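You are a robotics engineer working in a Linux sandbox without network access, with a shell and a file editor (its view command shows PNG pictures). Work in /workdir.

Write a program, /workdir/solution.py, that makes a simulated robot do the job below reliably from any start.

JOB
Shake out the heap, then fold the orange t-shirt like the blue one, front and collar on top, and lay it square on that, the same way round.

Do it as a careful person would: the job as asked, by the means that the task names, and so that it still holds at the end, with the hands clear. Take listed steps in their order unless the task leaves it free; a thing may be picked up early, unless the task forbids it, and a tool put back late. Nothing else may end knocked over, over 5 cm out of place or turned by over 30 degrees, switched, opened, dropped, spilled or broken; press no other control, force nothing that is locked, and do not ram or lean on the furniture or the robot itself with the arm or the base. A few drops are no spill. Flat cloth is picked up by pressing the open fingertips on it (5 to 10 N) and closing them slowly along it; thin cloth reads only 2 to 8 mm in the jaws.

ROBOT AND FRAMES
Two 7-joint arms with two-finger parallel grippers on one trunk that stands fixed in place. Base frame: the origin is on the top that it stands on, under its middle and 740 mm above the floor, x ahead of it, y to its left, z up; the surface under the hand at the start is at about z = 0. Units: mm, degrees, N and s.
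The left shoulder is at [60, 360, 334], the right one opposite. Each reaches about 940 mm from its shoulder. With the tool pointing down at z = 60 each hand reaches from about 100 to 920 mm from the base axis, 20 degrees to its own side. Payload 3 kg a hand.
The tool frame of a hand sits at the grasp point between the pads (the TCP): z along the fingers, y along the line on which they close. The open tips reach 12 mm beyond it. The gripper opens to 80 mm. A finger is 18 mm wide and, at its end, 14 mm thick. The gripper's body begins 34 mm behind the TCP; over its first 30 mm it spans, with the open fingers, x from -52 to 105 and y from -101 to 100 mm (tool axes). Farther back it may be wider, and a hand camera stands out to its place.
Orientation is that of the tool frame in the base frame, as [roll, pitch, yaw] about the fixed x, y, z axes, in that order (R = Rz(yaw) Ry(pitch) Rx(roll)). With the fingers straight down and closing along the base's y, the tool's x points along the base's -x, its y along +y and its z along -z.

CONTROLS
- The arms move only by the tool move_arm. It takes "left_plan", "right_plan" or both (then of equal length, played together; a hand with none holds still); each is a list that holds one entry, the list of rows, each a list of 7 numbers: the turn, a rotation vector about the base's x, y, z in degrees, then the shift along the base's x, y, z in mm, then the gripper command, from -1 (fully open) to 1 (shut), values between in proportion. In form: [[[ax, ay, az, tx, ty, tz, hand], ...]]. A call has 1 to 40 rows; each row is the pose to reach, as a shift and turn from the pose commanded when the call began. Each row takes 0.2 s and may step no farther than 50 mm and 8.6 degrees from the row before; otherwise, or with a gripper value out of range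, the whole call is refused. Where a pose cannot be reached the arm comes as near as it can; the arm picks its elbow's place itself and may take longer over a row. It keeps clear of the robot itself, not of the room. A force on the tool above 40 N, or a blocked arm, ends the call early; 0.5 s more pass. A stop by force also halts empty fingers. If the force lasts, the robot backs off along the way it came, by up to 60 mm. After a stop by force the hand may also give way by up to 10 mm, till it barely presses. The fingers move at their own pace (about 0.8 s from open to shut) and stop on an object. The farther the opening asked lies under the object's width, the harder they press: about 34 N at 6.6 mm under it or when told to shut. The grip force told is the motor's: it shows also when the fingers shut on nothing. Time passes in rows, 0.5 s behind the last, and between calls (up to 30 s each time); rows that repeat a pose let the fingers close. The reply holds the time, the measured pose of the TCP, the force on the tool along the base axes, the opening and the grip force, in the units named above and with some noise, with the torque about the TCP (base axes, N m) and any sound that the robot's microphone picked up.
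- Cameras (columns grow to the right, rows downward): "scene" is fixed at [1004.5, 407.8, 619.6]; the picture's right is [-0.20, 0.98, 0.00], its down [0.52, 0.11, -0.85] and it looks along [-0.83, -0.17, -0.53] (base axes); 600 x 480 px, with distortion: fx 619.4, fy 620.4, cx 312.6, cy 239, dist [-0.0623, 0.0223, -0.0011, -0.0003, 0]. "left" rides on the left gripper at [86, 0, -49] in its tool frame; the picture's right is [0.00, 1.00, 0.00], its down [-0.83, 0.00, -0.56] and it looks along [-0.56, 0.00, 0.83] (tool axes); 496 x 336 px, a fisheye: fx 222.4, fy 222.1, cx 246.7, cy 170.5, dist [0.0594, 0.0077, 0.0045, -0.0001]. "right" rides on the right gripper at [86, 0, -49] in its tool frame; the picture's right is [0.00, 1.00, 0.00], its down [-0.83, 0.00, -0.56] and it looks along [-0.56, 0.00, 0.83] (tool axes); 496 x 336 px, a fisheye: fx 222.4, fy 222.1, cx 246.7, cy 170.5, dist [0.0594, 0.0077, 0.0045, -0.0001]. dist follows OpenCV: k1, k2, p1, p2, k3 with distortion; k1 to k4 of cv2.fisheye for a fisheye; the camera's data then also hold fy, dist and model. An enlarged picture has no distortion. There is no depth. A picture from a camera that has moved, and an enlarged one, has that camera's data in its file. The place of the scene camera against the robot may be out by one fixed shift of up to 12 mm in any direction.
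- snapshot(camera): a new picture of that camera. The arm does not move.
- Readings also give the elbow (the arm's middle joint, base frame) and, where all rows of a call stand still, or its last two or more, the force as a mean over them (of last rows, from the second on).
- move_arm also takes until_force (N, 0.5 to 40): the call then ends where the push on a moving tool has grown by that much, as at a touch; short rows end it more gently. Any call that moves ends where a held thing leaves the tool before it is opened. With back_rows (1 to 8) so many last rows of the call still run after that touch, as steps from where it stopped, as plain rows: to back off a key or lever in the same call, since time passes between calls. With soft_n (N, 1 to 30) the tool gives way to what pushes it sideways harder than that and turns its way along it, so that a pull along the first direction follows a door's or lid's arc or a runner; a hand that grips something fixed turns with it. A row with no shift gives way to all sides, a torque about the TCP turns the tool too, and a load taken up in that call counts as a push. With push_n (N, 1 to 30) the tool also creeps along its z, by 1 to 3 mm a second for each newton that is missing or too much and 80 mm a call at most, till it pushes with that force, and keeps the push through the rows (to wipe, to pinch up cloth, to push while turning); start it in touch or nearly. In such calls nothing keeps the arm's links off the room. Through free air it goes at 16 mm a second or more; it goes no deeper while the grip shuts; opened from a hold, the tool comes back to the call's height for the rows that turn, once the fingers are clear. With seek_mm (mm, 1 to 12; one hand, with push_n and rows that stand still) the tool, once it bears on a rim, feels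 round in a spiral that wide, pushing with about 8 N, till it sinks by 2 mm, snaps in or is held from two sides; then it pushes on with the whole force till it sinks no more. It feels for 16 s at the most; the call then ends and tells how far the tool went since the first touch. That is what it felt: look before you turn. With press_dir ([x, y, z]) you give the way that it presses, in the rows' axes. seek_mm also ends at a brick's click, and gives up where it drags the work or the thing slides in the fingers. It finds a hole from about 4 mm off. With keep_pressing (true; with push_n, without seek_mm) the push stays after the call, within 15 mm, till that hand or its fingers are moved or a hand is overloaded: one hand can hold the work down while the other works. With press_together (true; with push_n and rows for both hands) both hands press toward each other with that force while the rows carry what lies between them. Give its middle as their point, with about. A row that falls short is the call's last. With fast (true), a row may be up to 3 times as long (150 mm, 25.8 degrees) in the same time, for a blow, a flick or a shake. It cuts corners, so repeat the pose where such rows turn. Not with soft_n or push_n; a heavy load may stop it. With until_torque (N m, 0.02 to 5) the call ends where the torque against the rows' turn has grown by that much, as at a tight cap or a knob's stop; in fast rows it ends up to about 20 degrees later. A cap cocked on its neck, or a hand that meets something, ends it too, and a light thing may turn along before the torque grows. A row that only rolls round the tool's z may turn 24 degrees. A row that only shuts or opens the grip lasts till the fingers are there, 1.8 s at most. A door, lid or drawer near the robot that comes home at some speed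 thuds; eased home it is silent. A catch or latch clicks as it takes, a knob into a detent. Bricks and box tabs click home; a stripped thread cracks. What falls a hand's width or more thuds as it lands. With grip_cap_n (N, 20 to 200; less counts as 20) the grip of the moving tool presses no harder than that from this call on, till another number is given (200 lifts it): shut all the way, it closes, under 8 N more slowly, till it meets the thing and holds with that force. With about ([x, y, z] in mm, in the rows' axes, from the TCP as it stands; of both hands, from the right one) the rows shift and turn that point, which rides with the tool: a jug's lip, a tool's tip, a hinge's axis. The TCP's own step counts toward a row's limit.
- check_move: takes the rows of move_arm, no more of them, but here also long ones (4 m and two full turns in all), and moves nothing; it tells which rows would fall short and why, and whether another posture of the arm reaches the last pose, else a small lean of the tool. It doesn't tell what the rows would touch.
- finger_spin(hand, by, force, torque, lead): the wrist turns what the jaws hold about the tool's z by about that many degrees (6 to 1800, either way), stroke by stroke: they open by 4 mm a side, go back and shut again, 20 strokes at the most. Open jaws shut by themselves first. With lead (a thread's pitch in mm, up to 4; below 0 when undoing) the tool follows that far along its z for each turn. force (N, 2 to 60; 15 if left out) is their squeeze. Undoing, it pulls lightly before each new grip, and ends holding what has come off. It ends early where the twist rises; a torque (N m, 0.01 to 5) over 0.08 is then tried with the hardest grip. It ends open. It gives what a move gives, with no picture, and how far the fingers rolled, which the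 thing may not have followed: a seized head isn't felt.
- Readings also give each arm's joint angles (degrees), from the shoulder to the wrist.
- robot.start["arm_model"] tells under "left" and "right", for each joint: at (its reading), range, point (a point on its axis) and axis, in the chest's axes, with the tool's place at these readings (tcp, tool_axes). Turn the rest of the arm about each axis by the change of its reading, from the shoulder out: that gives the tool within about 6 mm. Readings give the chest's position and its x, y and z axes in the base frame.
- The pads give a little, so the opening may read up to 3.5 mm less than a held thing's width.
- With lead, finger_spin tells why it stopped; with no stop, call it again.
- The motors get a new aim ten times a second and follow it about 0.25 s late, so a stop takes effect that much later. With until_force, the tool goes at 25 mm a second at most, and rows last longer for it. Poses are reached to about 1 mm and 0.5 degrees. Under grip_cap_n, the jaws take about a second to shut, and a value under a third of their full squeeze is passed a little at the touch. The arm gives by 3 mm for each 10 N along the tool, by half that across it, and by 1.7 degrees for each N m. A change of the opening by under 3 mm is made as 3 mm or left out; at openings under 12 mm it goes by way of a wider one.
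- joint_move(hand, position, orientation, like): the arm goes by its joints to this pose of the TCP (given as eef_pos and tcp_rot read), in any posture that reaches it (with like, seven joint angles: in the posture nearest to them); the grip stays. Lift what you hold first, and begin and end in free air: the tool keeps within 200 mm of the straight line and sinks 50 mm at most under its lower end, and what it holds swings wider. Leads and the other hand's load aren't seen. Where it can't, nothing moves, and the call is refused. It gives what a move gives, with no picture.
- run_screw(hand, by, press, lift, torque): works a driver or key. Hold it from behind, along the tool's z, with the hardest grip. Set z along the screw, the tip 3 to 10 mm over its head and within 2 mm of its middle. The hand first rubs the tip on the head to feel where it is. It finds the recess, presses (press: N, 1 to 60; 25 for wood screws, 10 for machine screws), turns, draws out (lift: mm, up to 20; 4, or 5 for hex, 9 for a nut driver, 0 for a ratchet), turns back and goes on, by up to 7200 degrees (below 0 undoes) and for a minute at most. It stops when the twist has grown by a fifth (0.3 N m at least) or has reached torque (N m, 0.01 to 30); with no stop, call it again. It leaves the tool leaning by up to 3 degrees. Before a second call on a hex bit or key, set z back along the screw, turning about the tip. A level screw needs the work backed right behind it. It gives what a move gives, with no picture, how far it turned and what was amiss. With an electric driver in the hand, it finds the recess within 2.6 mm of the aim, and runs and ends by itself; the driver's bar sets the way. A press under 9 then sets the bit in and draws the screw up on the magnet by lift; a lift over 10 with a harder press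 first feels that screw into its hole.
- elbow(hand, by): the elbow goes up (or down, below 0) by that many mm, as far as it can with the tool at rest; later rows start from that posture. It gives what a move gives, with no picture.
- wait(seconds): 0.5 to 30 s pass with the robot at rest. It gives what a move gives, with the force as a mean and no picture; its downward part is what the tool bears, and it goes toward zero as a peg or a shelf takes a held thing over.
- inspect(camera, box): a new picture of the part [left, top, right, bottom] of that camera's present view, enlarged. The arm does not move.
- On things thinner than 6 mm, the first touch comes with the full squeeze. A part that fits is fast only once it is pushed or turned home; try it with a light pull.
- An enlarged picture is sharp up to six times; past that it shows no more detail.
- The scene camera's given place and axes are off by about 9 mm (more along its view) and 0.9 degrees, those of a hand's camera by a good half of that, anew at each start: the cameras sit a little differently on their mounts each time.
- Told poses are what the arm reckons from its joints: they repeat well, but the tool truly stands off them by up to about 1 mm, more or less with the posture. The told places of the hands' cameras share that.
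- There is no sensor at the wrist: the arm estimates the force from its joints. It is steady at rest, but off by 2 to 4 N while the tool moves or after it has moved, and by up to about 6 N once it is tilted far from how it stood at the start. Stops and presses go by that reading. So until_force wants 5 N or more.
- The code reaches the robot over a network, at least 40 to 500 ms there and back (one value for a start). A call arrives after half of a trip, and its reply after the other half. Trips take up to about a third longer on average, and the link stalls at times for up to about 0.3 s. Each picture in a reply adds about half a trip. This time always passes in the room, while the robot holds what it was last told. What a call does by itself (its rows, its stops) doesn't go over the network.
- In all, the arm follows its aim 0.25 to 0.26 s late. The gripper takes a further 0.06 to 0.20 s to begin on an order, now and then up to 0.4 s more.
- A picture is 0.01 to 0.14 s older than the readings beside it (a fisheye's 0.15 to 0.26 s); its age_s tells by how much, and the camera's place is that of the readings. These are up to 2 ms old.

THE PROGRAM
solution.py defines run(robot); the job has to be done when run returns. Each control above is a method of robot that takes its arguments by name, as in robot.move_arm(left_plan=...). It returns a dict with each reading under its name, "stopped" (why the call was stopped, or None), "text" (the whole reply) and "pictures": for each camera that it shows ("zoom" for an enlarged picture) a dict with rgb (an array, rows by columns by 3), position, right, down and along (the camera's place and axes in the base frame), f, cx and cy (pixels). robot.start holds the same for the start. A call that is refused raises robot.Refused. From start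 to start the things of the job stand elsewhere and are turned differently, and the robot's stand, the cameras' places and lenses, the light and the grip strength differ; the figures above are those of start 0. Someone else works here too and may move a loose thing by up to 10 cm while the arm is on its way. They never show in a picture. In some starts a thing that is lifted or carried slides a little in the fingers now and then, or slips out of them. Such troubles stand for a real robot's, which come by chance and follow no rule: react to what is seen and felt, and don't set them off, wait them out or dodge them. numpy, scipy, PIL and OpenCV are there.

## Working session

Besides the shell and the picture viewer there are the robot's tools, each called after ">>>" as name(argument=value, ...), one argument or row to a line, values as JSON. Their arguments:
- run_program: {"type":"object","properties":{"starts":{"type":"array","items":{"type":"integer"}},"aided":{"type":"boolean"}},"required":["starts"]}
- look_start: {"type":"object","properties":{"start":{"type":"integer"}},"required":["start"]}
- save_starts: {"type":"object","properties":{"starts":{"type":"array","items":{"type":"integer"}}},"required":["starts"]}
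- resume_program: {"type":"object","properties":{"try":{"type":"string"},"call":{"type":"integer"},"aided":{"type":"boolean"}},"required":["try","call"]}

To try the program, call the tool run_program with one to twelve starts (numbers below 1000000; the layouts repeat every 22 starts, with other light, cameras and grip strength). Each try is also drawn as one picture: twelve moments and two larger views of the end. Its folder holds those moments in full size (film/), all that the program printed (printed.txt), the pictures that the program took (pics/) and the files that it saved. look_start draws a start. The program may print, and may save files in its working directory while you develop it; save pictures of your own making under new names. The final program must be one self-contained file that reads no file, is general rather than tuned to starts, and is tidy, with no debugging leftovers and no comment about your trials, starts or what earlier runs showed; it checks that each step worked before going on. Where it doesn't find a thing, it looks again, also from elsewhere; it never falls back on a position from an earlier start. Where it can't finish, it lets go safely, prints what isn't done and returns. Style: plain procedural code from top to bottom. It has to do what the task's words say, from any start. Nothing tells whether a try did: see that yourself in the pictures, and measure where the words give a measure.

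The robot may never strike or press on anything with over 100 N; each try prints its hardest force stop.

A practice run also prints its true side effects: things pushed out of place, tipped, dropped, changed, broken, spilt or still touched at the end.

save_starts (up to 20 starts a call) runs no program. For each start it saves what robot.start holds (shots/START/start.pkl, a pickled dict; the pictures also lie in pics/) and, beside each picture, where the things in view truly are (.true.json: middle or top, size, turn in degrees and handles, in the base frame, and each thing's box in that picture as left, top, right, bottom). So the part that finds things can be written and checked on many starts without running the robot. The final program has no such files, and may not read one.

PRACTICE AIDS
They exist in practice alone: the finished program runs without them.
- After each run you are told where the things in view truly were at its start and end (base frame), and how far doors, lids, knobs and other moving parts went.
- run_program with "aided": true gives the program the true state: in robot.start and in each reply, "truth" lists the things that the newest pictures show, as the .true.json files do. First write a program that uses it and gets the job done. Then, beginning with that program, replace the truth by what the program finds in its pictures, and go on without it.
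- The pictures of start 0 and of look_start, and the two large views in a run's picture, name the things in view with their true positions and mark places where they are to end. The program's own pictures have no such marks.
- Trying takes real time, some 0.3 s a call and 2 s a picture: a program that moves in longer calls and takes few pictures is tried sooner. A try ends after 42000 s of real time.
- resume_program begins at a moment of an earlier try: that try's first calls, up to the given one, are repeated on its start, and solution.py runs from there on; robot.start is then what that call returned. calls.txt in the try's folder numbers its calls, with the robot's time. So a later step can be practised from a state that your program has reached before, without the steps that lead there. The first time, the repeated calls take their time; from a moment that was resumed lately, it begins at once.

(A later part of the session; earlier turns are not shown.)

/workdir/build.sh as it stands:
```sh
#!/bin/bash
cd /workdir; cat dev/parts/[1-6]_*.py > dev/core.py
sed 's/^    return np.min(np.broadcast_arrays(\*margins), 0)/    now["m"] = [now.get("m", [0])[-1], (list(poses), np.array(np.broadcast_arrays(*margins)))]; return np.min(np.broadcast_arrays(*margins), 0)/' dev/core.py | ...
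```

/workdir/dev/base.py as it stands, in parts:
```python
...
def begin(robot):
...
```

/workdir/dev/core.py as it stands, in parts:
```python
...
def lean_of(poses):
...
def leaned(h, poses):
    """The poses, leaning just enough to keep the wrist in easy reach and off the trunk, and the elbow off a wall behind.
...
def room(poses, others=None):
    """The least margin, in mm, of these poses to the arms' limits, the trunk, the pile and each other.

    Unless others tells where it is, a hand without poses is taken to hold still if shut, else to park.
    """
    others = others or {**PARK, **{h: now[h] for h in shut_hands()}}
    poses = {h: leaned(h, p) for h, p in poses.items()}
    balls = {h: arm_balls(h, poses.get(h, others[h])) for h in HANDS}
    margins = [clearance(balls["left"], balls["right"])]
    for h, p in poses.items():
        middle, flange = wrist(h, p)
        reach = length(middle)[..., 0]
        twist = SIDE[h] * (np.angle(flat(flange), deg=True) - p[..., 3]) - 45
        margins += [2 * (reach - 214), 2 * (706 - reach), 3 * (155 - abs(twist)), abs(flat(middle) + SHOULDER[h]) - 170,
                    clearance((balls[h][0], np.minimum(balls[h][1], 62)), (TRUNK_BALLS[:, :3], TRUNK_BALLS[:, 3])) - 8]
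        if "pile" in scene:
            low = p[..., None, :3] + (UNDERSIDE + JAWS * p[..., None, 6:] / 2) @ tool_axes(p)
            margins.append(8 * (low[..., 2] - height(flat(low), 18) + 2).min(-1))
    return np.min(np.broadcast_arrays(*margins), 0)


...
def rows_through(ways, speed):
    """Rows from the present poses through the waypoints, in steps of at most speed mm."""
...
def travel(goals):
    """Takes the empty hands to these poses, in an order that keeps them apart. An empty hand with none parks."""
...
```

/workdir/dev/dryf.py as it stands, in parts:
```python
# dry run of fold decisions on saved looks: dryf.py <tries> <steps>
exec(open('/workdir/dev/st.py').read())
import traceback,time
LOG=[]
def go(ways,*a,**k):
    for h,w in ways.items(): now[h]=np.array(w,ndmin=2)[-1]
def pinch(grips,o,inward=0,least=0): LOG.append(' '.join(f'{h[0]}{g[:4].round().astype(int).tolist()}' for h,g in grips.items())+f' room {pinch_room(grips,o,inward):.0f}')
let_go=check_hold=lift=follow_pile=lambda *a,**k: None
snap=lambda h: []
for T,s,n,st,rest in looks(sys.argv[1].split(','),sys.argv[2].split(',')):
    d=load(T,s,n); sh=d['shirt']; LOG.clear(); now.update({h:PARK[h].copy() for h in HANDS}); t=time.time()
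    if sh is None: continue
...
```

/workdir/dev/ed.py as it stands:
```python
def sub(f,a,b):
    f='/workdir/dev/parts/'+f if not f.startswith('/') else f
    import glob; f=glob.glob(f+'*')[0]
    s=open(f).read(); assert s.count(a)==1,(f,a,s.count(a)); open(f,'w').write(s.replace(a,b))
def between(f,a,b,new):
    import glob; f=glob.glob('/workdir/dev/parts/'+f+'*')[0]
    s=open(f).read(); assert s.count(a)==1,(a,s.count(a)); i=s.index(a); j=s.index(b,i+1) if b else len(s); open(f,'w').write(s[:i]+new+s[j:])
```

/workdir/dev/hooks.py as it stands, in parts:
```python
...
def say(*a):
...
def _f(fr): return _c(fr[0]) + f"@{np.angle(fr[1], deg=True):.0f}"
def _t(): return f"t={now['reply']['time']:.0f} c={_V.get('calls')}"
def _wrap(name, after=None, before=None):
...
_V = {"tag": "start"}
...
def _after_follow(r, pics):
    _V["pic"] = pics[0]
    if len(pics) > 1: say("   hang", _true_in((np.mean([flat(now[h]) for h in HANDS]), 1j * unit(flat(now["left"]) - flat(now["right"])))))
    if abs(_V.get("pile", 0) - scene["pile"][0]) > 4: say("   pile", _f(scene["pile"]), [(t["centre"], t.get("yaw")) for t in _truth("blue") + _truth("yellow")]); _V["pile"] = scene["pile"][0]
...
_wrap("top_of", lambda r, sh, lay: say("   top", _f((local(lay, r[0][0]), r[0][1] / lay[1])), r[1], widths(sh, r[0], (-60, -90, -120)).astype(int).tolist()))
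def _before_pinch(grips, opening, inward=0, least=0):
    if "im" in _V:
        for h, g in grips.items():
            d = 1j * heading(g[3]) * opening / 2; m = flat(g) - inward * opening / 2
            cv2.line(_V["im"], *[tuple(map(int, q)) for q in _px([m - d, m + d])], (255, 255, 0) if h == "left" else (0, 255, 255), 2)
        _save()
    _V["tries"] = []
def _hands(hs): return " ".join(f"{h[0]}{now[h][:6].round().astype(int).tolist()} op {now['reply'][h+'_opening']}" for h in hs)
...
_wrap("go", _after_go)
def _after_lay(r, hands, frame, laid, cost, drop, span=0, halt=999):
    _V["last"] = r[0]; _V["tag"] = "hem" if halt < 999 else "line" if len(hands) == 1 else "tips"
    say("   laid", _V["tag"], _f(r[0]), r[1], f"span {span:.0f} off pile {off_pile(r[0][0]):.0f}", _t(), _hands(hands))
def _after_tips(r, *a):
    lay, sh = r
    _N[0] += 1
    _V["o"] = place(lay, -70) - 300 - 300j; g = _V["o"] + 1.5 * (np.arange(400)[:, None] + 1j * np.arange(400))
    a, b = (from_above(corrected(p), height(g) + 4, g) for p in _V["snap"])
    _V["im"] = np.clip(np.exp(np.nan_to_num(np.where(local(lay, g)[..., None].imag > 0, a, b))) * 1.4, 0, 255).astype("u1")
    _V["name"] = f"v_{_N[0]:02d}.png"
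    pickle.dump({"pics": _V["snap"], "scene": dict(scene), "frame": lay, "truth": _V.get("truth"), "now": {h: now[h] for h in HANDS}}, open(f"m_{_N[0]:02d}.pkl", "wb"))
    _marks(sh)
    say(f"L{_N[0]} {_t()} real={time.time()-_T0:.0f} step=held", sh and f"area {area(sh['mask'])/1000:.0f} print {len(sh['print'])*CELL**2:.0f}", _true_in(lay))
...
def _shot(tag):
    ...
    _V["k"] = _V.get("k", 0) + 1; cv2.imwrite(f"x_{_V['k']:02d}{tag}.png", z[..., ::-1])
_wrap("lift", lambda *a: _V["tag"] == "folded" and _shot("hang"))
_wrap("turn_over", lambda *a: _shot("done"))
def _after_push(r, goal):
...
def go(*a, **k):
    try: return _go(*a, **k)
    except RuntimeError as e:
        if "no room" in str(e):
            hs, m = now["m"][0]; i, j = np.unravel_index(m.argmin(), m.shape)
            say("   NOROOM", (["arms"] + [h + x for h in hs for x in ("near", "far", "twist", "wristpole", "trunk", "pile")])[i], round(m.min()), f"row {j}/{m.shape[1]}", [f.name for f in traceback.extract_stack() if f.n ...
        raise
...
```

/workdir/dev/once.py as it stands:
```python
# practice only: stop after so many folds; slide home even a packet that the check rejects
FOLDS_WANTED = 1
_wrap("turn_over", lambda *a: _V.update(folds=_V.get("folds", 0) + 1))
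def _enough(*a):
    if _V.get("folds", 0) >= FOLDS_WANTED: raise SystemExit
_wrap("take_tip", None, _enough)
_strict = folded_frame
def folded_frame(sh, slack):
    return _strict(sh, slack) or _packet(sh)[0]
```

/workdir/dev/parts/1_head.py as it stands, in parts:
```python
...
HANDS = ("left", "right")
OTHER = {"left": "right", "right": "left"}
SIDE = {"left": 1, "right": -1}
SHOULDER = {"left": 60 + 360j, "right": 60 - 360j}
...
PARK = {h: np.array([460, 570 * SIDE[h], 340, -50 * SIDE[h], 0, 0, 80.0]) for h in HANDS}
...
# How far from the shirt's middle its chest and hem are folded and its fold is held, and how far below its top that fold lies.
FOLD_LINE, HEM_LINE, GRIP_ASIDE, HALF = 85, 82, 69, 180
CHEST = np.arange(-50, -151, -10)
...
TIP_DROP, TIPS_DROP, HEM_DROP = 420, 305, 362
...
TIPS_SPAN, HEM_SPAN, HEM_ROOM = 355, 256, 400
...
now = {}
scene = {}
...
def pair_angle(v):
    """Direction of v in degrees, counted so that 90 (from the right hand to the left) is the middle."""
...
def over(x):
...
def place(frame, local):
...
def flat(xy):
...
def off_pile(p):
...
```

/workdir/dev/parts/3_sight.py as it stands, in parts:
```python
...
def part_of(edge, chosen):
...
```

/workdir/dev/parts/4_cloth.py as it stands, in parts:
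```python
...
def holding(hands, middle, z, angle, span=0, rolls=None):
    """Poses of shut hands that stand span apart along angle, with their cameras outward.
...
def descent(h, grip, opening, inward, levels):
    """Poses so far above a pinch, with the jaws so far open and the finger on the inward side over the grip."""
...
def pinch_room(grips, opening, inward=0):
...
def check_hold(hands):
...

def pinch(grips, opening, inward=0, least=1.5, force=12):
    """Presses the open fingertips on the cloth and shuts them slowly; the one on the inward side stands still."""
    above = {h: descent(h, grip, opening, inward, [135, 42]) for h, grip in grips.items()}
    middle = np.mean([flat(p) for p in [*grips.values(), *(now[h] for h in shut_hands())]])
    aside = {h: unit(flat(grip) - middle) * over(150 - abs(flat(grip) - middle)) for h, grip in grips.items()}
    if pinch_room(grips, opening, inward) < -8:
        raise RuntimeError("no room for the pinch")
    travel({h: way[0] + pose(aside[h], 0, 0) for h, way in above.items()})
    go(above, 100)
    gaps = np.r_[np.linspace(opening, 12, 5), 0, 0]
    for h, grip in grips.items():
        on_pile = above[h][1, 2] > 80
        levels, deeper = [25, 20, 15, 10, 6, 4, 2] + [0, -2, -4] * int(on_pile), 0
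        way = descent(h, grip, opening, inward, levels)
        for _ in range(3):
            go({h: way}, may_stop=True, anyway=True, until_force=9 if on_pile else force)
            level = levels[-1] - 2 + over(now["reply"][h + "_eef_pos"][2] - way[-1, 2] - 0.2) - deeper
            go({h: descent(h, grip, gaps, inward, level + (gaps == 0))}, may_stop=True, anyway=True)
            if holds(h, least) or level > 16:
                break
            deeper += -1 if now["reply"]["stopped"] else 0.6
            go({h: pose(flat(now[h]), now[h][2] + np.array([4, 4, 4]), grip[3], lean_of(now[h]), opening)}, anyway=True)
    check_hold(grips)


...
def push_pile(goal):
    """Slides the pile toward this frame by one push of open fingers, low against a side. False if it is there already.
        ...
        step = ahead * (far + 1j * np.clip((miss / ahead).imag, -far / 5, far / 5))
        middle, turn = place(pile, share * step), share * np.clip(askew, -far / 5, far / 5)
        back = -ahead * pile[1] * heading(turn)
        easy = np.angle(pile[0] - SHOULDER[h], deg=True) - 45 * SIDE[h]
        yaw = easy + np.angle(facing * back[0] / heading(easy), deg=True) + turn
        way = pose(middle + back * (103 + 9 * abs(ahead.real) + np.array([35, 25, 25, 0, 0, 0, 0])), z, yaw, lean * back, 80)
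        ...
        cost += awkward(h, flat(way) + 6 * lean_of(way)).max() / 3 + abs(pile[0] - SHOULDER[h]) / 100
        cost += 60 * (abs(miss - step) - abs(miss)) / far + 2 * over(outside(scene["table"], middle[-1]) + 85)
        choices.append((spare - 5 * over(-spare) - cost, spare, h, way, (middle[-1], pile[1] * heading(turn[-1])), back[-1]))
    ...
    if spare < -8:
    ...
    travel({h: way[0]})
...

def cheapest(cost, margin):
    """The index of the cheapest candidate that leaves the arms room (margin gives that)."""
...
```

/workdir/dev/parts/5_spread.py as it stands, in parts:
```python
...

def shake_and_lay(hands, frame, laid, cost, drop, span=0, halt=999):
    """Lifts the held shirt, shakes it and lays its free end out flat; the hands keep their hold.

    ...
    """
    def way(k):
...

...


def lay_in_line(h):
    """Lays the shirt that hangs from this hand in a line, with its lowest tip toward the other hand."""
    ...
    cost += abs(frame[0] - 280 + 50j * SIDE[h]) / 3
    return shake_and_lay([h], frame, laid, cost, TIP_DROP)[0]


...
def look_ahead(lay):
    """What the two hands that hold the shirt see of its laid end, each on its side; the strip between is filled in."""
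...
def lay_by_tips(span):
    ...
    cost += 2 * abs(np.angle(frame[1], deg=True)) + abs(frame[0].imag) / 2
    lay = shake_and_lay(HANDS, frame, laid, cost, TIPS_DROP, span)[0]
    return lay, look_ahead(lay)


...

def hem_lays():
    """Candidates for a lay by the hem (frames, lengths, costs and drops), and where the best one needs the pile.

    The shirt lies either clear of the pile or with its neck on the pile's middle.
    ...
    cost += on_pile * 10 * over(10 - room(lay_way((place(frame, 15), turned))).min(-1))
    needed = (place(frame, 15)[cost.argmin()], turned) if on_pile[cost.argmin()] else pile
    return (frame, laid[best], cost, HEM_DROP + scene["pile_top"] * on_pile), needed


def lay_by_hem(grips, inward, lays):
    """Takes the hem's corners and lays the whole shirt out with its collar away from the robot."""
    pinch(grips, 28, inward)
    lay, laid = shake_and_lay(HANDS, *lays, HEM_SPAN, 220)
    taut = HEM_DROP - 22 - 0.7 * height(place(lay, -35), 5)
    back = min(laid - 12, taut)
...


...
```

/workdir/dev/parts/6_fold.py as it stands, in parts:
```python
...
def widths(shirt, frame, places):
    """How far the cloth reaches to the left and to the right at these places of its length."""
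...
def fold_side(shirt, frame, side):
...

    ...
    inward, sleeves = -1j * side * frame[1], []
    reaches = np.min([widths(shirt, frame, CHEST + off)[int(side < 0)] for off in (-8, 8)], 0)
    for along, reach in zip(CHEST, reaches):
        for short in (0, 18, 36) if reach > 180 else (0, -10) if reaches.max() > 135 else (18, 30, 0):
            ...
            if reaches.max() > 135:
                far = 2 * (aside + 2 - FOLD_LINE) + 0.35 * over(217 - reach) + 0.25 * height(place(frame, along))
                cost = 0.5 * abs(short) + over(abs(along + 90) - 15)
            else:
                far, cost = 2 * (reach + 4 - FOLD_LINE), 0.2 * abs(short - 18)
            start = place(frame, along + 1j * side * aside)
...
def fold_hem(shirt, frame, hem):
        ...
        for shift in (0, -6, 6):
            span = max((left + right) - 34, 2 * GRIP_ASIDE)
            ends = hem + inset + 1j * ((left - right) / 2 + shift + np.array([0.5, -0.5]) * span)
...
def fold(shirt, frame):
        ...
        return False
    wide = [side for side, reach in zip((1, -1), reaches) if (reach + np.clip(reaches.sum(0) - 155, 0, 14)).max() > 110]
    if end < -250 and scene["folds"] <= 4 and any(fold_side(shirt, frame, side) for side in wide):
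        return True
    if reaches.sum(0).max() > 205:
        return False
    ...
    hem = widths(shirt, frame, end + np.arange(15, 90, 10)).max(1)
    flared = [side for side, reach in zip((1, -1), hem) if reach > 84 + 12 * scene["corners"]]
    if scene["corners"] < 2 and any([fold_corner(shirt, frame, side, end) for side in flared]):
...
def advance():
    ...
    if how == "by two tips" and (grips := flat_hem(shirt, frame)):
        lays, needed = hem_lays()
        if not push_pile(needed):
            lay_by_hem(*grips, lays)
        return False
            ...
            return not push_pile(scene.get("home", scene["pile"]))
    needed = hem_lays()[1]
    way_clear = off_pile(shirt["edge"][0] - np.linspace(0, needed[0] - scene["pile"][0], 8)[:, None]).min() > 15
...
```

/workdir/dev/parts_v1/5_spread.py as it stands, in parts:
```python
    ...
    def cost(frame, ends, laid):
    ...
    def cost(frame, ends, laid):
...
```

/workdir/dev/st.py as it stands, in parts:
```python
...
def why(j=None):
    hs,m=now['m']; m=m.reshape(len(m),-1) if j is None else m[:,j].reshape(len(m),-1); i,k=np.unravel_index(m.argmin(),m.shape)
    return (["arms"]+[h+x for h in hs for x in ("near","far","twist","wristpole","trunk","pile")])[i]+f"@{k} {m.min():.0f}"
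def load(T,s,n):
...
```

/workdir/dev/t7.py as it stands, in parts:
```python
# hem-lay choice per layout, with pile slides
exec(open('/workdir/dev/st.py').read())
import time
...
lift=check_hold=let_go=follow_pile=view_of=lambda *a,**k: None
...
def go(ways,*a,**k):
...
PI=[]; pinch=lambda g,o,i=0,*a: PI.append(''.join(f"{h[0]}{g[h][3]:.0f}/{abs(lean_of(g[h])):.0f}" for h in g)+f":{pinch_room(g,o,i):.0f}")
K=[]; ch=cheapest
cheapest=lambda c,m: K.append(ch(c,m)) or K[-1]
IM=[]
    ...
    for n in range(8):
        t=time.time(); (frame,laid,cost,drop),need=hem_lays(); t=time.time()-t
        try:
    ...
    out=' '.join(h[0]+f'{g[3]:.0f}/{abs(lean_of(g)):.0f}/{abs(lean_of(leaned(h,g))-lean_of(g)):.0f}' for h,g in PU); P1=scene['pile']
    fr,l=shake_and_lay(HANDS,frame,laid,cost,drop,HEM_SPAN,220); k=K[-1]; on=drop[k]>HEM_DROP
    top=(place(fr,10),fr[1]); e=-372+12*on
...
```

View /tmp/m.png

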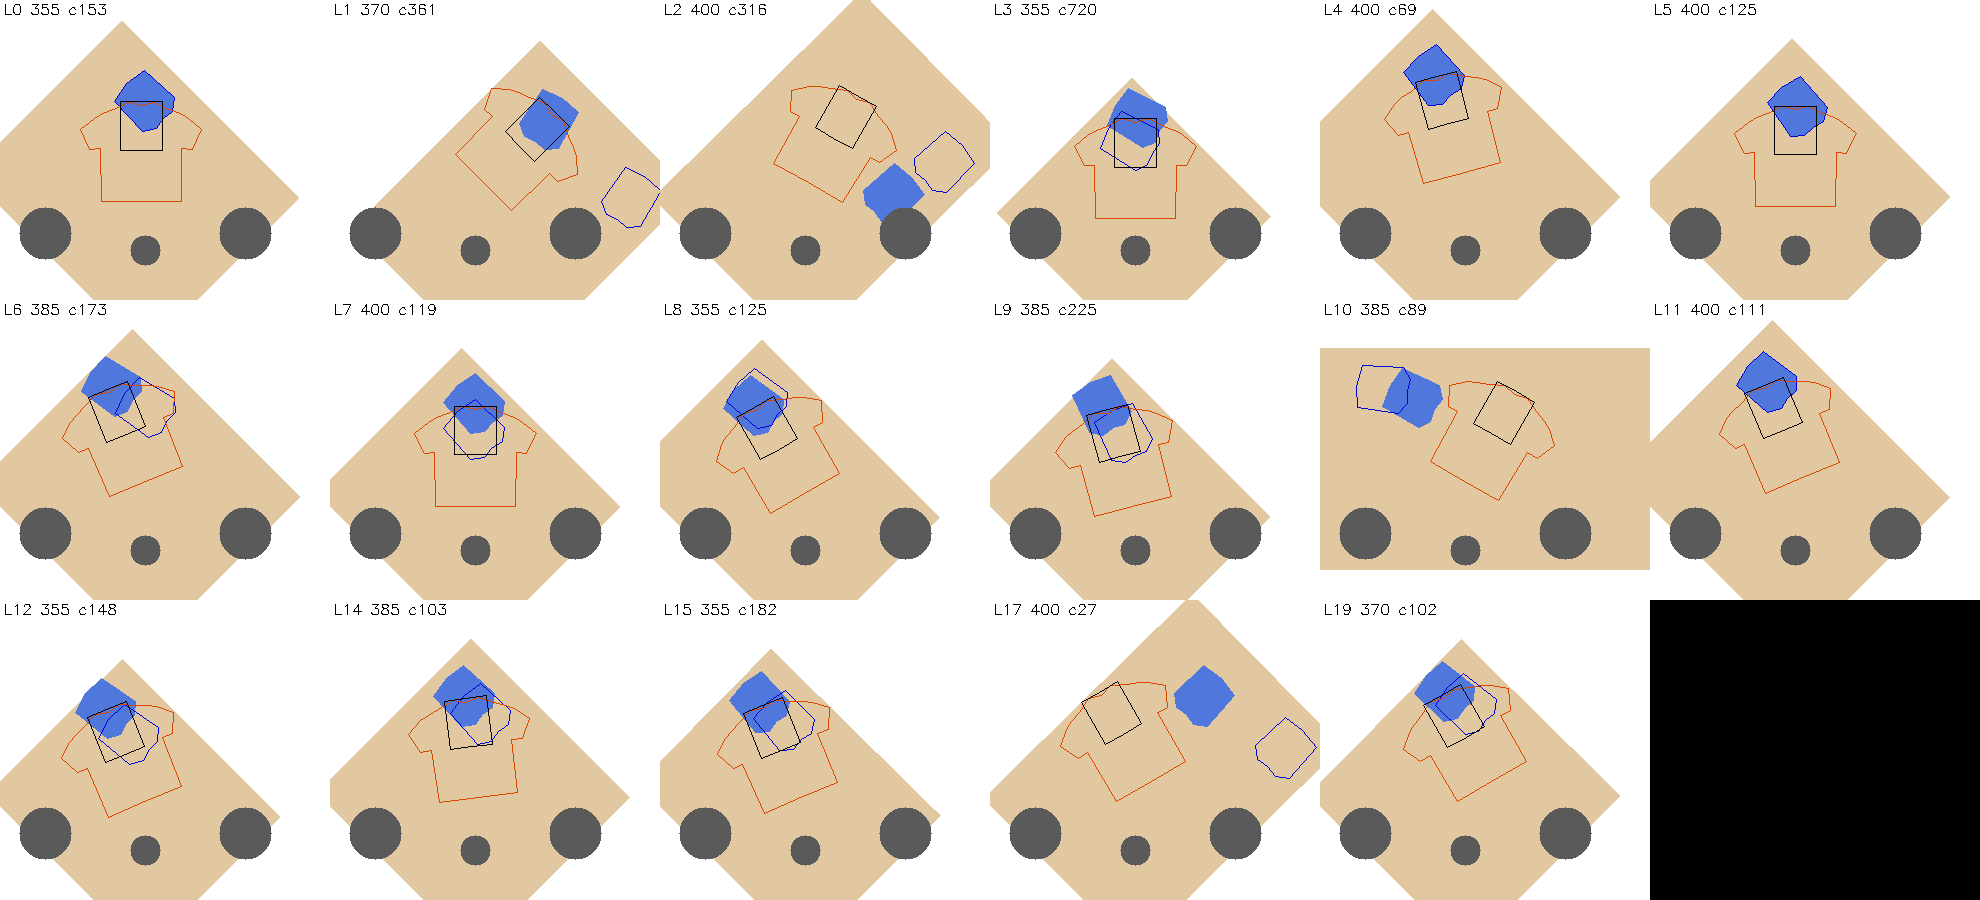

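```bash
cd /workdir; cat > /tmp/e3.py <<'EOF'
import sys; sys.path.insert(0,'/workdir/dev')
from ed import *
sub('4_','cost += 60 * (abs(miss - step) - abs(miss)) / far + 2','cost += (0.6 + 120 / far) * (abs(miss - step) - abs(miss)) + 2')
between('4_','def cheapest(',None,'''def best_lay(hands, frame, laid, cost, drop, span=0, halt=999):
    """The cheapest candidate for a lay that leaves the arms room: its index and the way of the hands.

    frame is where the shirt's free end comes to lie, pointing away from the hands, laid is how far they have room
    to draw back and drop how high they begin.
    """
    for k in np.argsort(cost)[:1600].reshape(-1, 40):
        away, far = frame[1][k, None], laid[k, None]
        back = np.minimum(far, [-20, -65, 25, -20, 5, 110, halt, 999])
        z = (drop + 0 * laid)[k, None] - back + [95, 95, 95, 50, 0, 0, 0, 0]
        z[:, -1] = 30 if halt < 999 else 45
        spans = span - over(span - HEM_SPAN) * np.array([0, 0, 0, 0, 0, 0.7, 1, 1])
        angle = pair_angle(away * (1j if len(hands) == 2 else -SIDE[hands[0]]))
        ways = holding(hands, frame[0][k, None] - away * back, z, angle, spans)
        spare = (room(ways, PARK) + [0, 10, 10, 0, 0, 0, 0, 0]).min(-1)
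        if spare.max() > 6:
            best = np.argmin(cost[k] + over(20 - spare) + 1e4 * (spare <= 6))
            return k[best], {h: way[best] for h, way in ways.items()}
    raise RuntimeError("no room to lay the shirt")


''')
between('5_','def shake_and_lay(','def lay_in_line(','''def shake_and_lay(ways):
    """Lifts the held shirt, shakes it and lays its free end out flat; the hands keep their hold."""
    scene["lay"] = None, None
    travel({})
    lift({h: way[0] for h, way in ways.items()}, 90)
    go({h: way[[2, 1] * 3 + [0] * 5] for h, way in ways.items()}, 135)
    go({h: way[3:-1] for h, way in ways.items()})
    scene["shirt"] = np.mean([flat(way[4:]) for way in ways.values()])
    check_hold(ways)


''')
sub('5_','''    return shake_and_lay([h], frame, laid, cost, TIP_DROP)[0]
''','''    k, ways = best_lay([h], frame, laid, cost, TIP_DROP)
    shake_and_lay(ways)
    return part_of(frame, k)
''')
sub('5_','''    lay = shake_and_lay(HANDS, frame, laid, cost, TIPS_DROP, span)[0]
    return lay, look_ahead(lay)
''','''    k, ways = best_lay(HANDS, frame, laid, cost, TIPS_DROP, span)
    shake_and_lay(ways)
    return part_of(frame, k), look_ahead(part_of(frame, k))
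''')
sub('5_','''def hem_lays():
    """Candidates for a lay by the hem (frames, lengths, costs and drops), and where the best one needs the pile.
''','''def plan_hem_lay():
    """The best lay by the hem (its frame, its length and the hands' way), and where it needs the pile.
''')
sub('5_','''    needed = (place(frame, 15)[cost.argmin()], turned) if on_pile[cost.argmin()] else pile
    return (frame, laid[best], cost, HEM_DROP + scene["pile_top"] * on_pile), needed
''','''    k, ways = best_lay(HANDS, frame, laid[best], cost, HEM_DROP + scene["pile_top"] * on_pile, HEM_SPAN, 220)
    return (part_of(frame, k), laid[best][k], ways), (place(frame, 15)[k], turned) if on_pile[k] else pile
''')
sub('5_','def lay_by_hem(grips, inward, lays):','def lay_by_hem(grips, inward, lay, laid, ways):')
sub('5_','''    lay, laid = shake_and_lay(HANDS, *lays, HEM_SPAN, 220)
''','''    shake_and_lay(ways)
''')
sub('6_','''        lays, needed = hem_lays()
        if not push_pile(needed):
            lay_by_hem(*grips, lays)''','''        plan, needed = plan_hem_lay()
        if not push_pile(needed):
            lay_by_hem(*grips, *plan)''')
sub('6_','needed = hem_lays()[1]','needed = plan_hem_lay()[1]')
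s=open('/workdir/dev/hooks.py').read()
a=s.index('def _after_lay('); b=s.index('def _after_tips')
s=s[:a]+'''def _after_best(r, hands, frame, laid, cost, drop, span=0, halt=999):
    _V["best"] = part_of(frame, r[0]), laid[r[0]], span, "hem" if halt < 999 else "line" if len(hands) == 1 else "tips"
_wrap("best_lay", _after_best)
def _after_lay(r, ways):
    fr, laid, span, tag = _V["best"]; _V["last"] = fr; _V["tag"] = tag
    say("   laid", tag, _f(fr), laid, f"span {span:.0f} off pile {off_pile(fr[0]):.0f}", _t(), _hands(ways))
'''+s[b:]
s=s.replace("def _before_pinch(grips, opening, inward=0, least=0):","def _before_pinch(grips, opening, inward=0, *a):")
s=s.replace('_wrap("lift", lambda *a: _V["tag"] == "folded" and _shot("hang"))\n','')
open('/workdir/dev/hooks.py','w').write(s)
s=open('/workdir/dev/t7.py').read()
s=s.replace("""K=[]; ch=cheapest
cheapest=lambda c,m: K.append(ch(c,m)) or K[-1]""","""K=[]; bl=best_lay
def best_lay(h,f,l,c,d,*a):
    r=bl(h,f,l,c,d,*a); K.append((c[r[0]],d[r[0]])); return r""")
s=s.replace("(frame,laid,cost,drop),need=hem_lays()","(fr,l,_),need=plan_hem_lay()")
s=s.replace("fr,l=shake_and_lay(HANDS,frame,laid,cost,drop,HEM_SPAN,220); k=K[-1]; on=drop[k]>HEM_DROP","on=K[-1][1]>HEM_DROP").replace("laid[k]","l").replace("cost[k]","K[-1][0]")
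open('/workdir/dev/t7.py','w').write(s)
EOF
python3 /tmp/e3.py; ./build.sh; python3 dev/t7.py
```

```text
1406 dev/core.py
0 (534-1j) -134  -> (534-1j) -134  neck (525+15j) 0 355 cost 153 ON hem 18.0 20.0 22.0 waist 49 flip 43.0 l-180/12r0/0:21 r180/12l0/0:23 0.5s 0.1s
1 (186-559j) 148 r-122/22/0 r-122/34/6 r-122/34/12 l-212/22/0 -> (502-287j) 148 r58/22/0 r58/22/0 r58/34/0 r-32/22/0 neck (492-277j) -45 370 cost 289 ON hem 6.0 8.0 10.0 waist 32 flip 34.0 r135/0l-45/0:10 r-45/20l-45/0:21 0.4s 0.1s
2 (313-495j) 133 r43/14/10 r43/14/18 -> (559-207j) 133 r43/22/0 r43/22/0 neck (527+142j) 23 370 cost 55  hem 17.0 17.0 17.0 waist 40 flip 33.0 l22/20r22/0:22 l-158/0r22/0:12 0.4s 0.2s
3 (393+16j) -119 r-29/14/0 -> (474-11j) -119 r-29/22/0 neck (465+0j) 0 355 cost 720 ON hem -7.0 4.0 11.0 waist 49 flip 28.0 l0/20r0/0:0 r0/20l0/0:0 0.4s 1.3s
4 (626+109j) -140  -> (626+109j) -140  neck (616+104j) 15 400 cost 69 ON hem 27.0 27.0 27.0 waist 49 flip 35.0 l-165/12r15/0:27 l-165/12r15/0:27 0.4s 0.2s
5 (513-10j) -142  -> (513-10j) -142  neck (510+0j) 0 400 cost 125 ON hem 17.0 22.0 22.0 waist 49 flip 56.0 l0/20r0/0:25 r0/20l0/0:25 0.4s 0.1s
6 (512-5j) -124 l-124/22/0 -> (589+117j) -124 l56/22/0 neck (571+132j) 23 385 cost 173 ON hem 22.0 27.0 27.0 waist 49 flip 37.0 l-158/12r22/0:27 l-158/12r22/0:27 0.4s 0.2s
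7 (431+0j) -137 r43/14/0 l-137/22/0 -> (520+55j) -137 l43/22/0 neck (522+52j) 7 400 cost 120 ON hem 16.0 19.0 22.0 waist 49 flip 56.0 l8/20r8/0:22 r8/20l-172/0:26 0.4s 0.2s
8 (543+169j) -129 l-129/22/0 -> (558+197j) -129 l51/22/0 neck (531+200j) 30 400 cost 115 ON hem 20.0 27.0 27.0 waist 35 flip 34.0 l-150/12r30/0:21 l-150/12r30/0:27 0.4s 0.2s
9 (420+41j) -153 l-153/22/2 -> (522+122j) -153 l27/22/0 neck (513+136j) 23 355 cost 227 ON hem 17.0 17.0 17.0 waist 35 flip 53.0 l22/20r22/0:26 l-158/0r22/0:10 0.4s 0.2s
10 (581+296j) -96 l84/22/0 -> (542+169j) -118 l-118/22/0 neck (546-200j) -30 400 cost 127  hem 25.0 27.0 27.0 waist 40 flip 33.0 r150/0l-30/0:12 r150/0l-30/0:11 0.4s 0.1s
11 (602+98j) -129  -> (602+98j) -129  neck (585+108j) 23 400 cost 111 ON hem 22.0 24.0 27.0 waist 49 flip 34.0 l-158/12r22/0:27 l-158/12r22/0:27 0.4s 0.2s
12 (415+56j) -127 l-127/22/0 -> (512+142j) -127 l53/22/0 neck (498+136j) 23 355 cost 146 ON hem 9.0 12.0 13.0 waist 33 flip 52.0 l22/20r22/0:19 l-158/12r22/0:27 0.4s 0.2s
14 (488-22j) -135 l-135/22/0 -> (552+37j) -135 l45/22/0 neck (537+35j) 7 385 cost 103 ON hem 22.0 22.0 22.0 waist 49 flip 48.0 l-172/12r8/0:24 r8/20l-172/0:27 0.4s 0.2s
15 (463+74j) -138 l-138/22/0 -> (535+169j) -138 l42/22/0 neck (507+177j) 30 355 cost 134 ON hem 22.0 17.0 23.0 waist 34 flip 41.0 l30/20r30/0:24 l-150/12r30/0:27 0.4s 0.2s
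17 (365-537j) 136 r46/14/0 r46/14/0 -> (569-217j) 136 r46/22/0 r46/22/0 neck (537+147j) 30 355 cost 46  hem 20.0 18.0 17.0 waist 49 flip 34.0 l-150/12r30/0:23 l-150/0r30/0:17 0.4s 0.1s
19 (525-6j) -131 l-131/22/0 -> (570+73j) -131 l49/22/0 neck (556+89j) 15 400 cost 99 ON hem 22.0 22.0 22.0 waist 49 flip 46.0 l-165/12r15/0:25 l-165/12r15/0:27 0.4s 0.2s
```

```bash
cd /workdir; for s in 1210 1214 1217 1218 1219 1220; do echo == $s; grep -E "widths|step=(hem|sleeve|corner|half|folded)|folded" runs/062_start$s/log.txt | sed 's/\]\] \[\[\[.*/]]/; s/real=[0-9]*//; s/print.*//' | cut -c1-150; done
```

```text
== 1210
L6 t=178 c=75  step=hem mid (359,-3) area 111 
L11 t=319 c=130  step=hem mid (359,5) area 107 
   widths [[181, 201, 183, 143, 143, 143, 145, 145, 145, 145, 145], [160, 160, 165, 145, 143, 145, 146, 146, 146, 146, 146]]
L12 t=364 c=145  step=sleeve mid (356,-35) area 79 
   widths [[88, 83, 73, 73, 76, 73, 73, 73, 70, 68, 65], [158, 160, 163, 143, 143, 143, 146, 146, 146, 146, 146]]
L13 t=400 c=159  step=sleeve mid (357,4) area 49 
   widths [[88, 81, 71, 73, 73, 71, 70, 68, 63, 60, 58], [63, 65, 63, 63, 60, 63, 63, 68, 71, 83, 78]]
L14 t=425 c=169  step=corner mid (361,8) area 48 
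   widths [[88, 81, 71, 73, 73, 73, 73, 75, 73, 73, 70], [65, 68, 65, 68, 63, 63, 61, 58, 58, 53, 48]]
L15 t=466 c=185  step=half mid (449,5) area 25 
   widths [[84, 74, 69, 69, 0, 0, 0, 0, 0, 0, 0], [74, 74, 77, 77, 0, 0, 0, 0, 0, 0, 0]]
L16 t=518 c=208  step=foldedX mid (452,6) area 24 
   widths [[79, 67, 69, 67, 0, 0, 0, 0, 0, 0, 0], [72, 74, 69, 67, 0, 0, 0, 0, 0, 0, 0]]
== 1214
L6 t=143 c=74  step=hem mid (454,51) area 107 
   widths [[147, 187, 180, 158, 146, 142, 143, 146, 145, 148, 144], [125, 147, 167, 151, 150, 146, 145, 144, 146, 142, 144]]
L7 t=177 c=88  step=sleeve mid (463,17) area 82 
   widths [[92, 91, 86, 82, 81, 79, 79, 76, 77, 73, 70], [125, 147, 173, 151, 147, 146, 145, 141, 146, 145, 144]]
L8 t=205 c=101  step=sleeve mid (461,52) area 54 
   widths [[84, 91, 84, 82, 78, 79, 77, 76, 74, 73, 68], [89, 90, 81, 70, 64, 65, 67, 63, 62, 64, 63]]
L9 t=232 c=114  step=half mid (547,73) area 28 
   widths [[89, 90, 88, 84, 0, 0, 0, 0, 0, 0, 0], [94, 96, 79, 68, 0, 0, 0, 0, 0, 0, 0]]
L10 t=266 c=133  step=folded mid (633,114) area 27 
   folded NO size (181,181) fill 0.83 jut [9, 4, 0, 14] at (-2,-11)@6 21
== 1217
L8 t=178 c=88  step=hem mid (333,-2) area 112 
   widths [[163, 207, 191, 172, 140, 142, 140, 141, 142, 144, 137], [175, 204, 186, 170, 141, 140, 141, 142, 141, 145, 157]]
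L9 t=216 c=103  step=sleeve mid (329,-42) area 82 
   widths [[86, 77, 73, 67, 65, 66, 68, 71, 70, 69, 67], [175, 202, 186, 172, 141, 140, 141, 142, 141, 143, 154]]
L10 t=249 c=117  step=sleeve mid (332,3) area 51 
   widths [[88, 79, 76, 69, 68, 69, 70, 71, 70, 66, 65], [75, 72, 66, 64, 63, 65, 64, 65, 64, 63, 64]]
L11 t=295 c=140  step=halfX mid (337,7) area 50 
   widths [[81, 70, 68, 70, 71, 74, 78, 77, 70, 74, 13], [77, 74, 70, 69, 65, 64, 63, 59, 56, 50, 36]]
L12 t=344 c=163  step=halfX mid (403,12) area 34 
   widths [[81, 89, 88, 114, 123, 1, 0, 0, 0, 0, 0], [81, 77, 71, 67, 58, 40, 0, 0, 0, 0, 0]]
L13 t=377 c=182  step=folded mid (534,2) area 44 
   folded NO size (202,272) fill 0.81 jut [7, 34, 2, 12] at (3,11)@-86 184
== 1218
L6 t=152 c=74  step=hem mid (370,95) area 109 
   widths [[140, 177, 185, 165, 142, 141, 144, 143, 146, 145, 142], [150, 179, 194, 160, 137, 142, 144, 146, 145, 145, 148]]
L7 t=182 c=87  step=sleeve mid (386,63) area 83 
   widths [[80, 79, 79, 79, 79, 78, 78, 77, 77, 71, 68], [147, 178, 194, 163, 139, 142, 144, 146, 145, 145, 148]]
L8 t=213 c=100  step=sleeve mid (369,93) area 59 
   widths [[86, 83, 79, 79, 79, 78, 78, 77, 77, 74, 70], [81, 85, 79, 80, 80, 83, 84, 85, 87, 85, 87]]
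L9 t=238 c=111  step=corner mid (367,95) area 58 
   widths [[83, 83, 79, 82, 81, 79, 81, 80, 80, 77, 73], [84, 86, 82, 77, 78, 80, 81, 80, 79, 76, 74]]
L10 t=269 c=124  step=half mid (458,147) area 29 
   widths [[87, 84, 86, 85, 0, 0, 0, 0, 0, 0, 0], [83, 86, 84, 81, 0, 0, 0, 0, 0, 0, 0]]
L11 t=316 c=146  step=folded mid (548,168) area 37 
   folded NO size (210,211) fill 0.83 jut [6, 13, 5, 4] at (5,9)@-8 22
== 1219
L7 t=167 c=81  step=hem mid (341,78) area 108 
   widths [[135, 153, 187, 160, 141, 142, 144, 144, 144, 142, 138], [203, 194, 184, 145, 144, 142, 143, 142, 143, 144, 149]]
L8 t=197 c=94  step=sleeve mid (351,50) area 86 
   widths [[73, 80, 84, 88, 92, 91, 90, 88, 87, 83, 79], [204, 194, 184, 142, 144, 142, 142, 142, 143, 144, 146]]
L9 t=229 c=107  step=sleeve mid (334,91) area 55 
   widths [[79, 83, 87, 91, 92, 91, 90, 86, 84, 83, 79], [71, 75, 71, 67, 65, 61, 63, 58, 64, 78, 57]]
L10 t=246 c=116  step=corner mid (338,87) area 55 
   widths [[84, 88, 88, 88, 89, 86, 84, 80, 71, 62, 55], [74, 75, 71, 67, 68, 67, 68, 69, 84, 98, 62]]
L11 t=272 c=127  step=corner mid (336,89) area 54 
   widths [[81, 85, 87, 88, 89, 88, 87, 83, 79, 70, 63], [71, 75, 74, 69, 71, 72, 71, 70, 65, 58, 54]]
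L12 t=310 c=143  step=half mid (416,122) area 28 
   widths [[75, 79, 86, 87, 0, 0, 0, 0, 0, 0, 0], [80, 84, 83, 84, 0, 0, 0, 0, 0, 0, 0]]
L13 t=349 c=162  step=folded mid (516,117) area 35 
   folded NO size (200,208) fill 0.84 jut [9, 18, 0, 8] at (8,2)@1 10
   folded NO size (216,208) fill 0.82 jut [10, 19, 3, 4] at (-3,0)@-12 22
The orange t-shirt lies folded on the blue one.
== 1220
L6 t=156 c=69  step=hem mid (395,-79) area 112 
   widths [[179, 181, 182, 179, 142, 144, 144, 147, 145, 146, 141], [154, 175, 163, 154, 143, 146, 145, 143, 143, 144, 146]]
L7 t=184 c=82  step=sleeve mid (372,-115) area 81 
   widths [[69, 69, 66, 66, 66, 66, 66, 68, 69, 66, 63], [157, 175, 166, 156, 144, 146, 146, 143, 143, 144, 146]]
L8 t=218 c=96  step=sleeve mid (395,-82) area 52 
   widths [[72, 72, 69, 69, 67, 69, 66, 68, 69, 66, 63], [74, 65, 68, 71, 71, 71, 70, 68, 66, 65, 65]]
L9 t=251 c=109  step=half mid (488,-137) area 28 
   widths [[71, 69, 69, 67, 0, 0, 0, 0, 0, 0, 0], [76, 73, 76, 79, 0, 0, 0, 0, 0, 0, 0]]
L10 t=304 c=134  step=folded mid (581,218) area 25 
   folded NO size (180,166) fill 0.82 jut [5, 8, 4, 20] at (-36,34)@1 37
```

```bash
cd /workdir; cat > /tmp/e4.py <<'EOF'
import sys; sys.path.insert(0,'/workdir/dev')
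from ed import *
sub('1_','= 85, 82, 69, 180','= 85, 79, 69, 180')
sub('6_','''    reaches = np.min([widths(shirt, frame, CHEST + off)[int(side < 0)] for off in (-8, 8)], 0)
''','''    reaches, opposite = np.min([widths(shirt, frame, CHEST + off)[::side] for off in (-8, 8)], 0)
    line = FOLD_LINE + 5 * (opposite.max() < 135)
''')
sub('6_','2 * (aside + 2 - FOLD_LINE)','2 * (aside + 2 - line)')
sub('6_','2 * (reach + 4 - FOLD_LINE)','2 * (reach + 6 - line)')
sub('6_','np.clip(reaches.sum(0) - 155, 0, 14)).max() > 110]','np.clip(reaches.sum(0) - 175, 0, 14)).max() > 118]')
sub('6_','if reaches.sum(0).max() > 205:','if reaches.sum(0).max() > 210:')
sub('6_','reach > 84 + 12 * scene["corners"]','reach > 98 + 10 * scene["corners"]')
sub('6_','span = max((left + right) - 34, 2 * GRIP_ASIDE)','span = max(left + right - 34, 124)')
sub('4_','''        cost += (0.6 + 120 / far)''','''        cost += (0.5 + 3 * loaded) * abs(lean_of(leaned(h, way) - way))[1:].max()
        cost += (0.6 + 120 / far)''')
sub('2_','''abs(flat(middle) + SHOULDER[h]) - 170,
''','''abs(flat(middle) + SHOULDER[h]) - 170,
                    abs(flat(flange) + SHOULDER[h] - SHOULDER[OTHER[h]]) - 195,
''')
sub('4_','least=1.5, force=12','least=1.7, force=12')
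for f in ('dev/hooks.py','dev/st.py'):
    s=open(f).read().replace('"wristpole", "trunk"','"wristpole", "base", "trunk"').replace('"wristpole","trunk"','"wristpole","base","trunk"'); open(f,'w').write(s)
s=open('dev/dryf.py').read().replace("inward=0,least=0","inward=0,*a").replace("g[:4].round()","g[:6].round()").replace("let_go=check_hold","view_of=let_go=check_hold")
s=s.replace("def go(ways,*a,**k):\n","def go(ways,*a,**k):\n    LOG.append(f'go {room(rows_through(rows_through(ways,45),48),now).min():.0f}')\n")
s=s.replace("+f' room {pinch_room(grips,o,inward):.0f}')","+f' room {pinch_room(grips,o,inward):.0f}'); now.update({h:descent(h,g,0,inward,[0])[0] for h,g in grips.items()})")
s=s.replace("LOG.clear(); now.update({h:PARK[h].copy() for h in HANDS})","LOG.clear(); now.update({h:PARK[h].copy() for h in HANDS})")
open('dev/dryf.py','w').write(s)
EOF
python3 /tmp/e4.py; ./build.sh; python3 dev/dryf.py 062 half | cut -c1-200; grep -h "pinch" runs/062_*/log.txt | grep -o "op [0-9.]*" | awk '{print int($2*4)/4}' | sort -n | uniq -c | head -12
```

```text
1409 dev/core.py
062 1210 15 half l[401, 63, 22, -90, -6, 13] r[402, -61, 22, 90, -6, -13] room 44 | go 13 | go 11 | True 0.0s
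062 1212 18 half l[395, 151, 22, -57, -10, 5] r[465, 42, 22, 123, 2, -14] room 40 | go 29 | go 12 | True 0.0s
062 1213 15 half l[358, 84, 22, -92, -5, 16] r[354, -41, 22, 88, -7, -16] room 49 | go 20 | go 18 | True 0.0s
062 1214 9 half l[482, 132, 22, -77, -8, 8] r[512, -1, 22, 103, -4, -11] room 40 | go 23 | go 10 | True 0.0s
062 1215 9 half l[387, 71, 22, -89, -6, 10] r[389, -53, 22, 91, -6, -13] room 40 | go 17 | go 15 | True 0.0s
062 1218 10 half l[378, 180, 22, -57, -10, 5] r[453, 64, 22, 123, 0, -12] room 39 | go 19 | go 17 | True 0.0s
062 1219 12 half l[340, 166, 22, -65, -8, 3] r[399, 41, 22, 115, -1, -12] room 35 | go 16 | go 15 | True 0.0s
062 1220 9 half l[468, -55, 22, -121, 1, 14] r[405, -162, 22, 59, -13, -11] room 44 | go 18 | go 16 | True 0.0s
062 1223 9 half l[434, 97, 22, -87, -7, 10] r[441, -27, 22, 93, -5, -10] room 40 | go 22 | go 14 | True 0.0s
      3 1.5
      7 1.75
     10 2
      5 2.25
     14 2.5
      5 2.75
     25 3
     13 3.25
     24 3.5
     11 3.75
     25 4
     15 4.25
```

```bash
cd /workdir; python3 - <<'EOF'
s=open('dev/hooks.py').read()
s=s.replace('''    if len(pics) > 1: say("   hang",''','''    if len(pics) > 1: _shot("hang"); say("   hang",''')
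open('dev/hooks.py','w').write(s)
EOF
./build.sh dev/once.py; python3 dev/dryf.py 062 hem,sleeve,corner | cut -c1-170 | head -50
```

```text
1409 dev/core.py
062 1210 6 hem l[455, 165, 0, -179, 12, 0] r[202, 110, 0, 1, 0, 0] room 22 | go 20 | True 0.1s
062 1210 11 hem l[455, 165, 0, 0, 20, 0] r[214, 114, 0, 180, 0, 0] room 23 | go 20 | True 0.1s
062 1210 12 sleeve r[474, -127, 0, 180, 0, 0] l[210, -113, 0, 0, 0, 0] room 16 | go 13 | True 0.1s
062 1210 13 sleeve l[209, 51, 22, -90, 0, 0] r[208, -73, 22, 90, 0, 0] room 8 | go 24 | True 0.1s
062 1210 14 corner l[208, 75, 22, -90, 0, 0] r[208, -49, 22, 90, 0, 0] room 8 | go 24 | True 0.1s
062 1212 15 hem l[383, 287, 0, -152, 11, 6] r[185, 99, 0, 28, 0, 0] room 26 | go 20 | True 0.1s
062 1212 16 sleeve l[534, -37, 0, -152, 0, 0] r[292, -105, 0, 28, 0, 0] room 21 | go 22 | True 0.0s
062 1212 17 sleeve l[199, 48, 22, -62, 0, 0] r[257, -62, 22, 118, 0, 0] room 8 | go 14 | True 0.1s
062 1213 7 hem l[393, 177, 0, -1, 20, 0] r[147, 125, 0, -1, 0, 0] room 14 | go 11 | True 0.1s
062 1213 12 hem l[392, 167, 0, 0, 20, 0] r[147, 135, 0, 0, 0, 0] room 17 | go 16 | True 0.1s
062 1213 13 sleeve l[411, -130, 0, 0, 20, 0] r[147, -90, 0, 180, 0, 0] room 18 | go 20 | True 0.1s
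062 1213 14 sleeve l[183, 76, 22, -90, 0, 0] r[183, -48, 22, 90, 0, 0] room 3 | go 14 | True 0.1s
062 1214 6 hem l[503, 226, 0, -164, 12, 3] r[282, 116, 0, 16, 0, 0] room 27 | go 52 | True 0.1s
062 1214 7 sleeve l[576, -56, 0, -164, 12, 3] r[342, -104, 0, 16, 0, 0] room 27 | go 48 | True 0.1s
062 1214 8 sleeve l[287, 66, 22, -74, 0, 0] r[322, -53, 22, 106, 0, -2] room 14 | go 8 | True 0.1s
062 1215 6 hem l[468, 145, 0, -2, 0, 0] r[197, 125, 0, 178, 0, 0] room 17 | go 9 | True 0.1s
062 1215 7 sleeve r[455, -170, 0, 178, 12, -1] l[188, -97, 0, -2, 0, 0] room 23 | go 22 | True 0.1s
062 1215 8 sleeve l[187, 75, 22, -92, 0, 0] r[182, -49, 22, 88, 0, 0] room 4 | go 22 | True 0.1s
062 1217 8 hem l[440, 167, 0, -3, 20, -1] r[187, 117, 0, 177, 0, 0] room 22 | go 21 | True 0.1s
062 1217 9 sleeve r[434, -177, 0, 177, 12, -1] l[172, -111, 0, -3, 0, 0] room 24 | go 20 | True 0.1s
062 1217 10 sleeve l[187, 69, 22, -93, 0, 0] r[181, -54, 22, 87, 0, 0] room 6 | go 19 | True 0.1s
062 1218 6 hem l[369, 273, 0, 29, 17, 10] r[184, 121, 0, 29, 0, 0] room 26 | go 21 | True 0.1s
062 1218 7 sleeve l[523, -3, 0, -151, 0, 0] r[294, -80, 0, 29, 0, 0] room 14 | go 16 | True 0.0s
062 1218 8 sleeve l[206, 65, 22, -61, 0, 0] r[267, -43, 22, 119, 0, 0] room 8 | go 17 | True 0.1s
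062 1218 9 corner l[199, 70, 22, -61, 0, 0] r[259, -38, 22, 119, 0, 0] room 8 | go 18 | True 0.1s
062 1219 7 hem l[357, 252, 0, 22, 19, 8] r[157, 127, 0, 22, 0, 0] room 16 | go 17 | True 0.1s
062 1219 8 sleeve l[513, -27, 0, -158, 0, 0] r[246, -77, 0, 22, 0, 0] room 27 | go 36 | True 0.0s
062 1219 9 sleeve l[186, 85, 22, -68, 0, 0] r[235, -34, 22, 112, 0, 0] room -1 | go 25 | True 0.1s
062 1219 10 corner l[182, 70, 22, -68, 0, 0] r[229, -45, 22, 112, 0, 0] room 8 | go 23 | True 0.1s
062 1219 11 corner l[167, 78, 22, -68, 0, 0] r[214, -36, 22, 112, 0, 0] room -6 | go 17 | True 0.1s
062 1220 6 hem r[555, 0, 0, 150, 0, 0] l[316, 94, 0, -30, 0, 0] room 27 | go 30 | True 0.0s
062 1220 7 sleeve r[418, -258, 0, 150, 0, 0] l[199, -99, 0, -30, 0, 0] room 8 | go 17 | True 0.0s
062 1220 8 sleeve l[281, 55, 22, -120, 0, 0] r[219, -53, 22, 60, 0, 0] room 8 | go 11 | True 0.1s
062 1222 7 hem l[362, 257, 0, 23, 18, 8] r[160, 120, 0, 23, 0, 0] room 20 | go 20 | True 0.1s
062 1222 9 sleeve l[506, -36, 0, -157, 0, 0] r[247, -82, 0, 23, 0, 0] room 27 | go 29 | True 0.0s
062 1222 10 sleeve l[176, 71, 22, -67, 0, 0] r[224, -43, 22, 113, 0, 0] room 3 | go 23 | True 0.1s
062 1223 6 hem l[500, 199, 0, -1, 0, 0] r[252, 149, 0, 179, 0, 0] room 11 | go 11 | True 0.0s
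062 1223 7 sleeve l[492, -120, 0, -1, 0, 0] r[244, -74, 0, 179, 0, 0] room 10 | go 12 | True 0.1s
062 1223 8 sleeve l[245, 101, 22, -91, 0, 0] r[242, -23, 22, 89, 0, 0] room 6 | go 18 | True 0.1s
```

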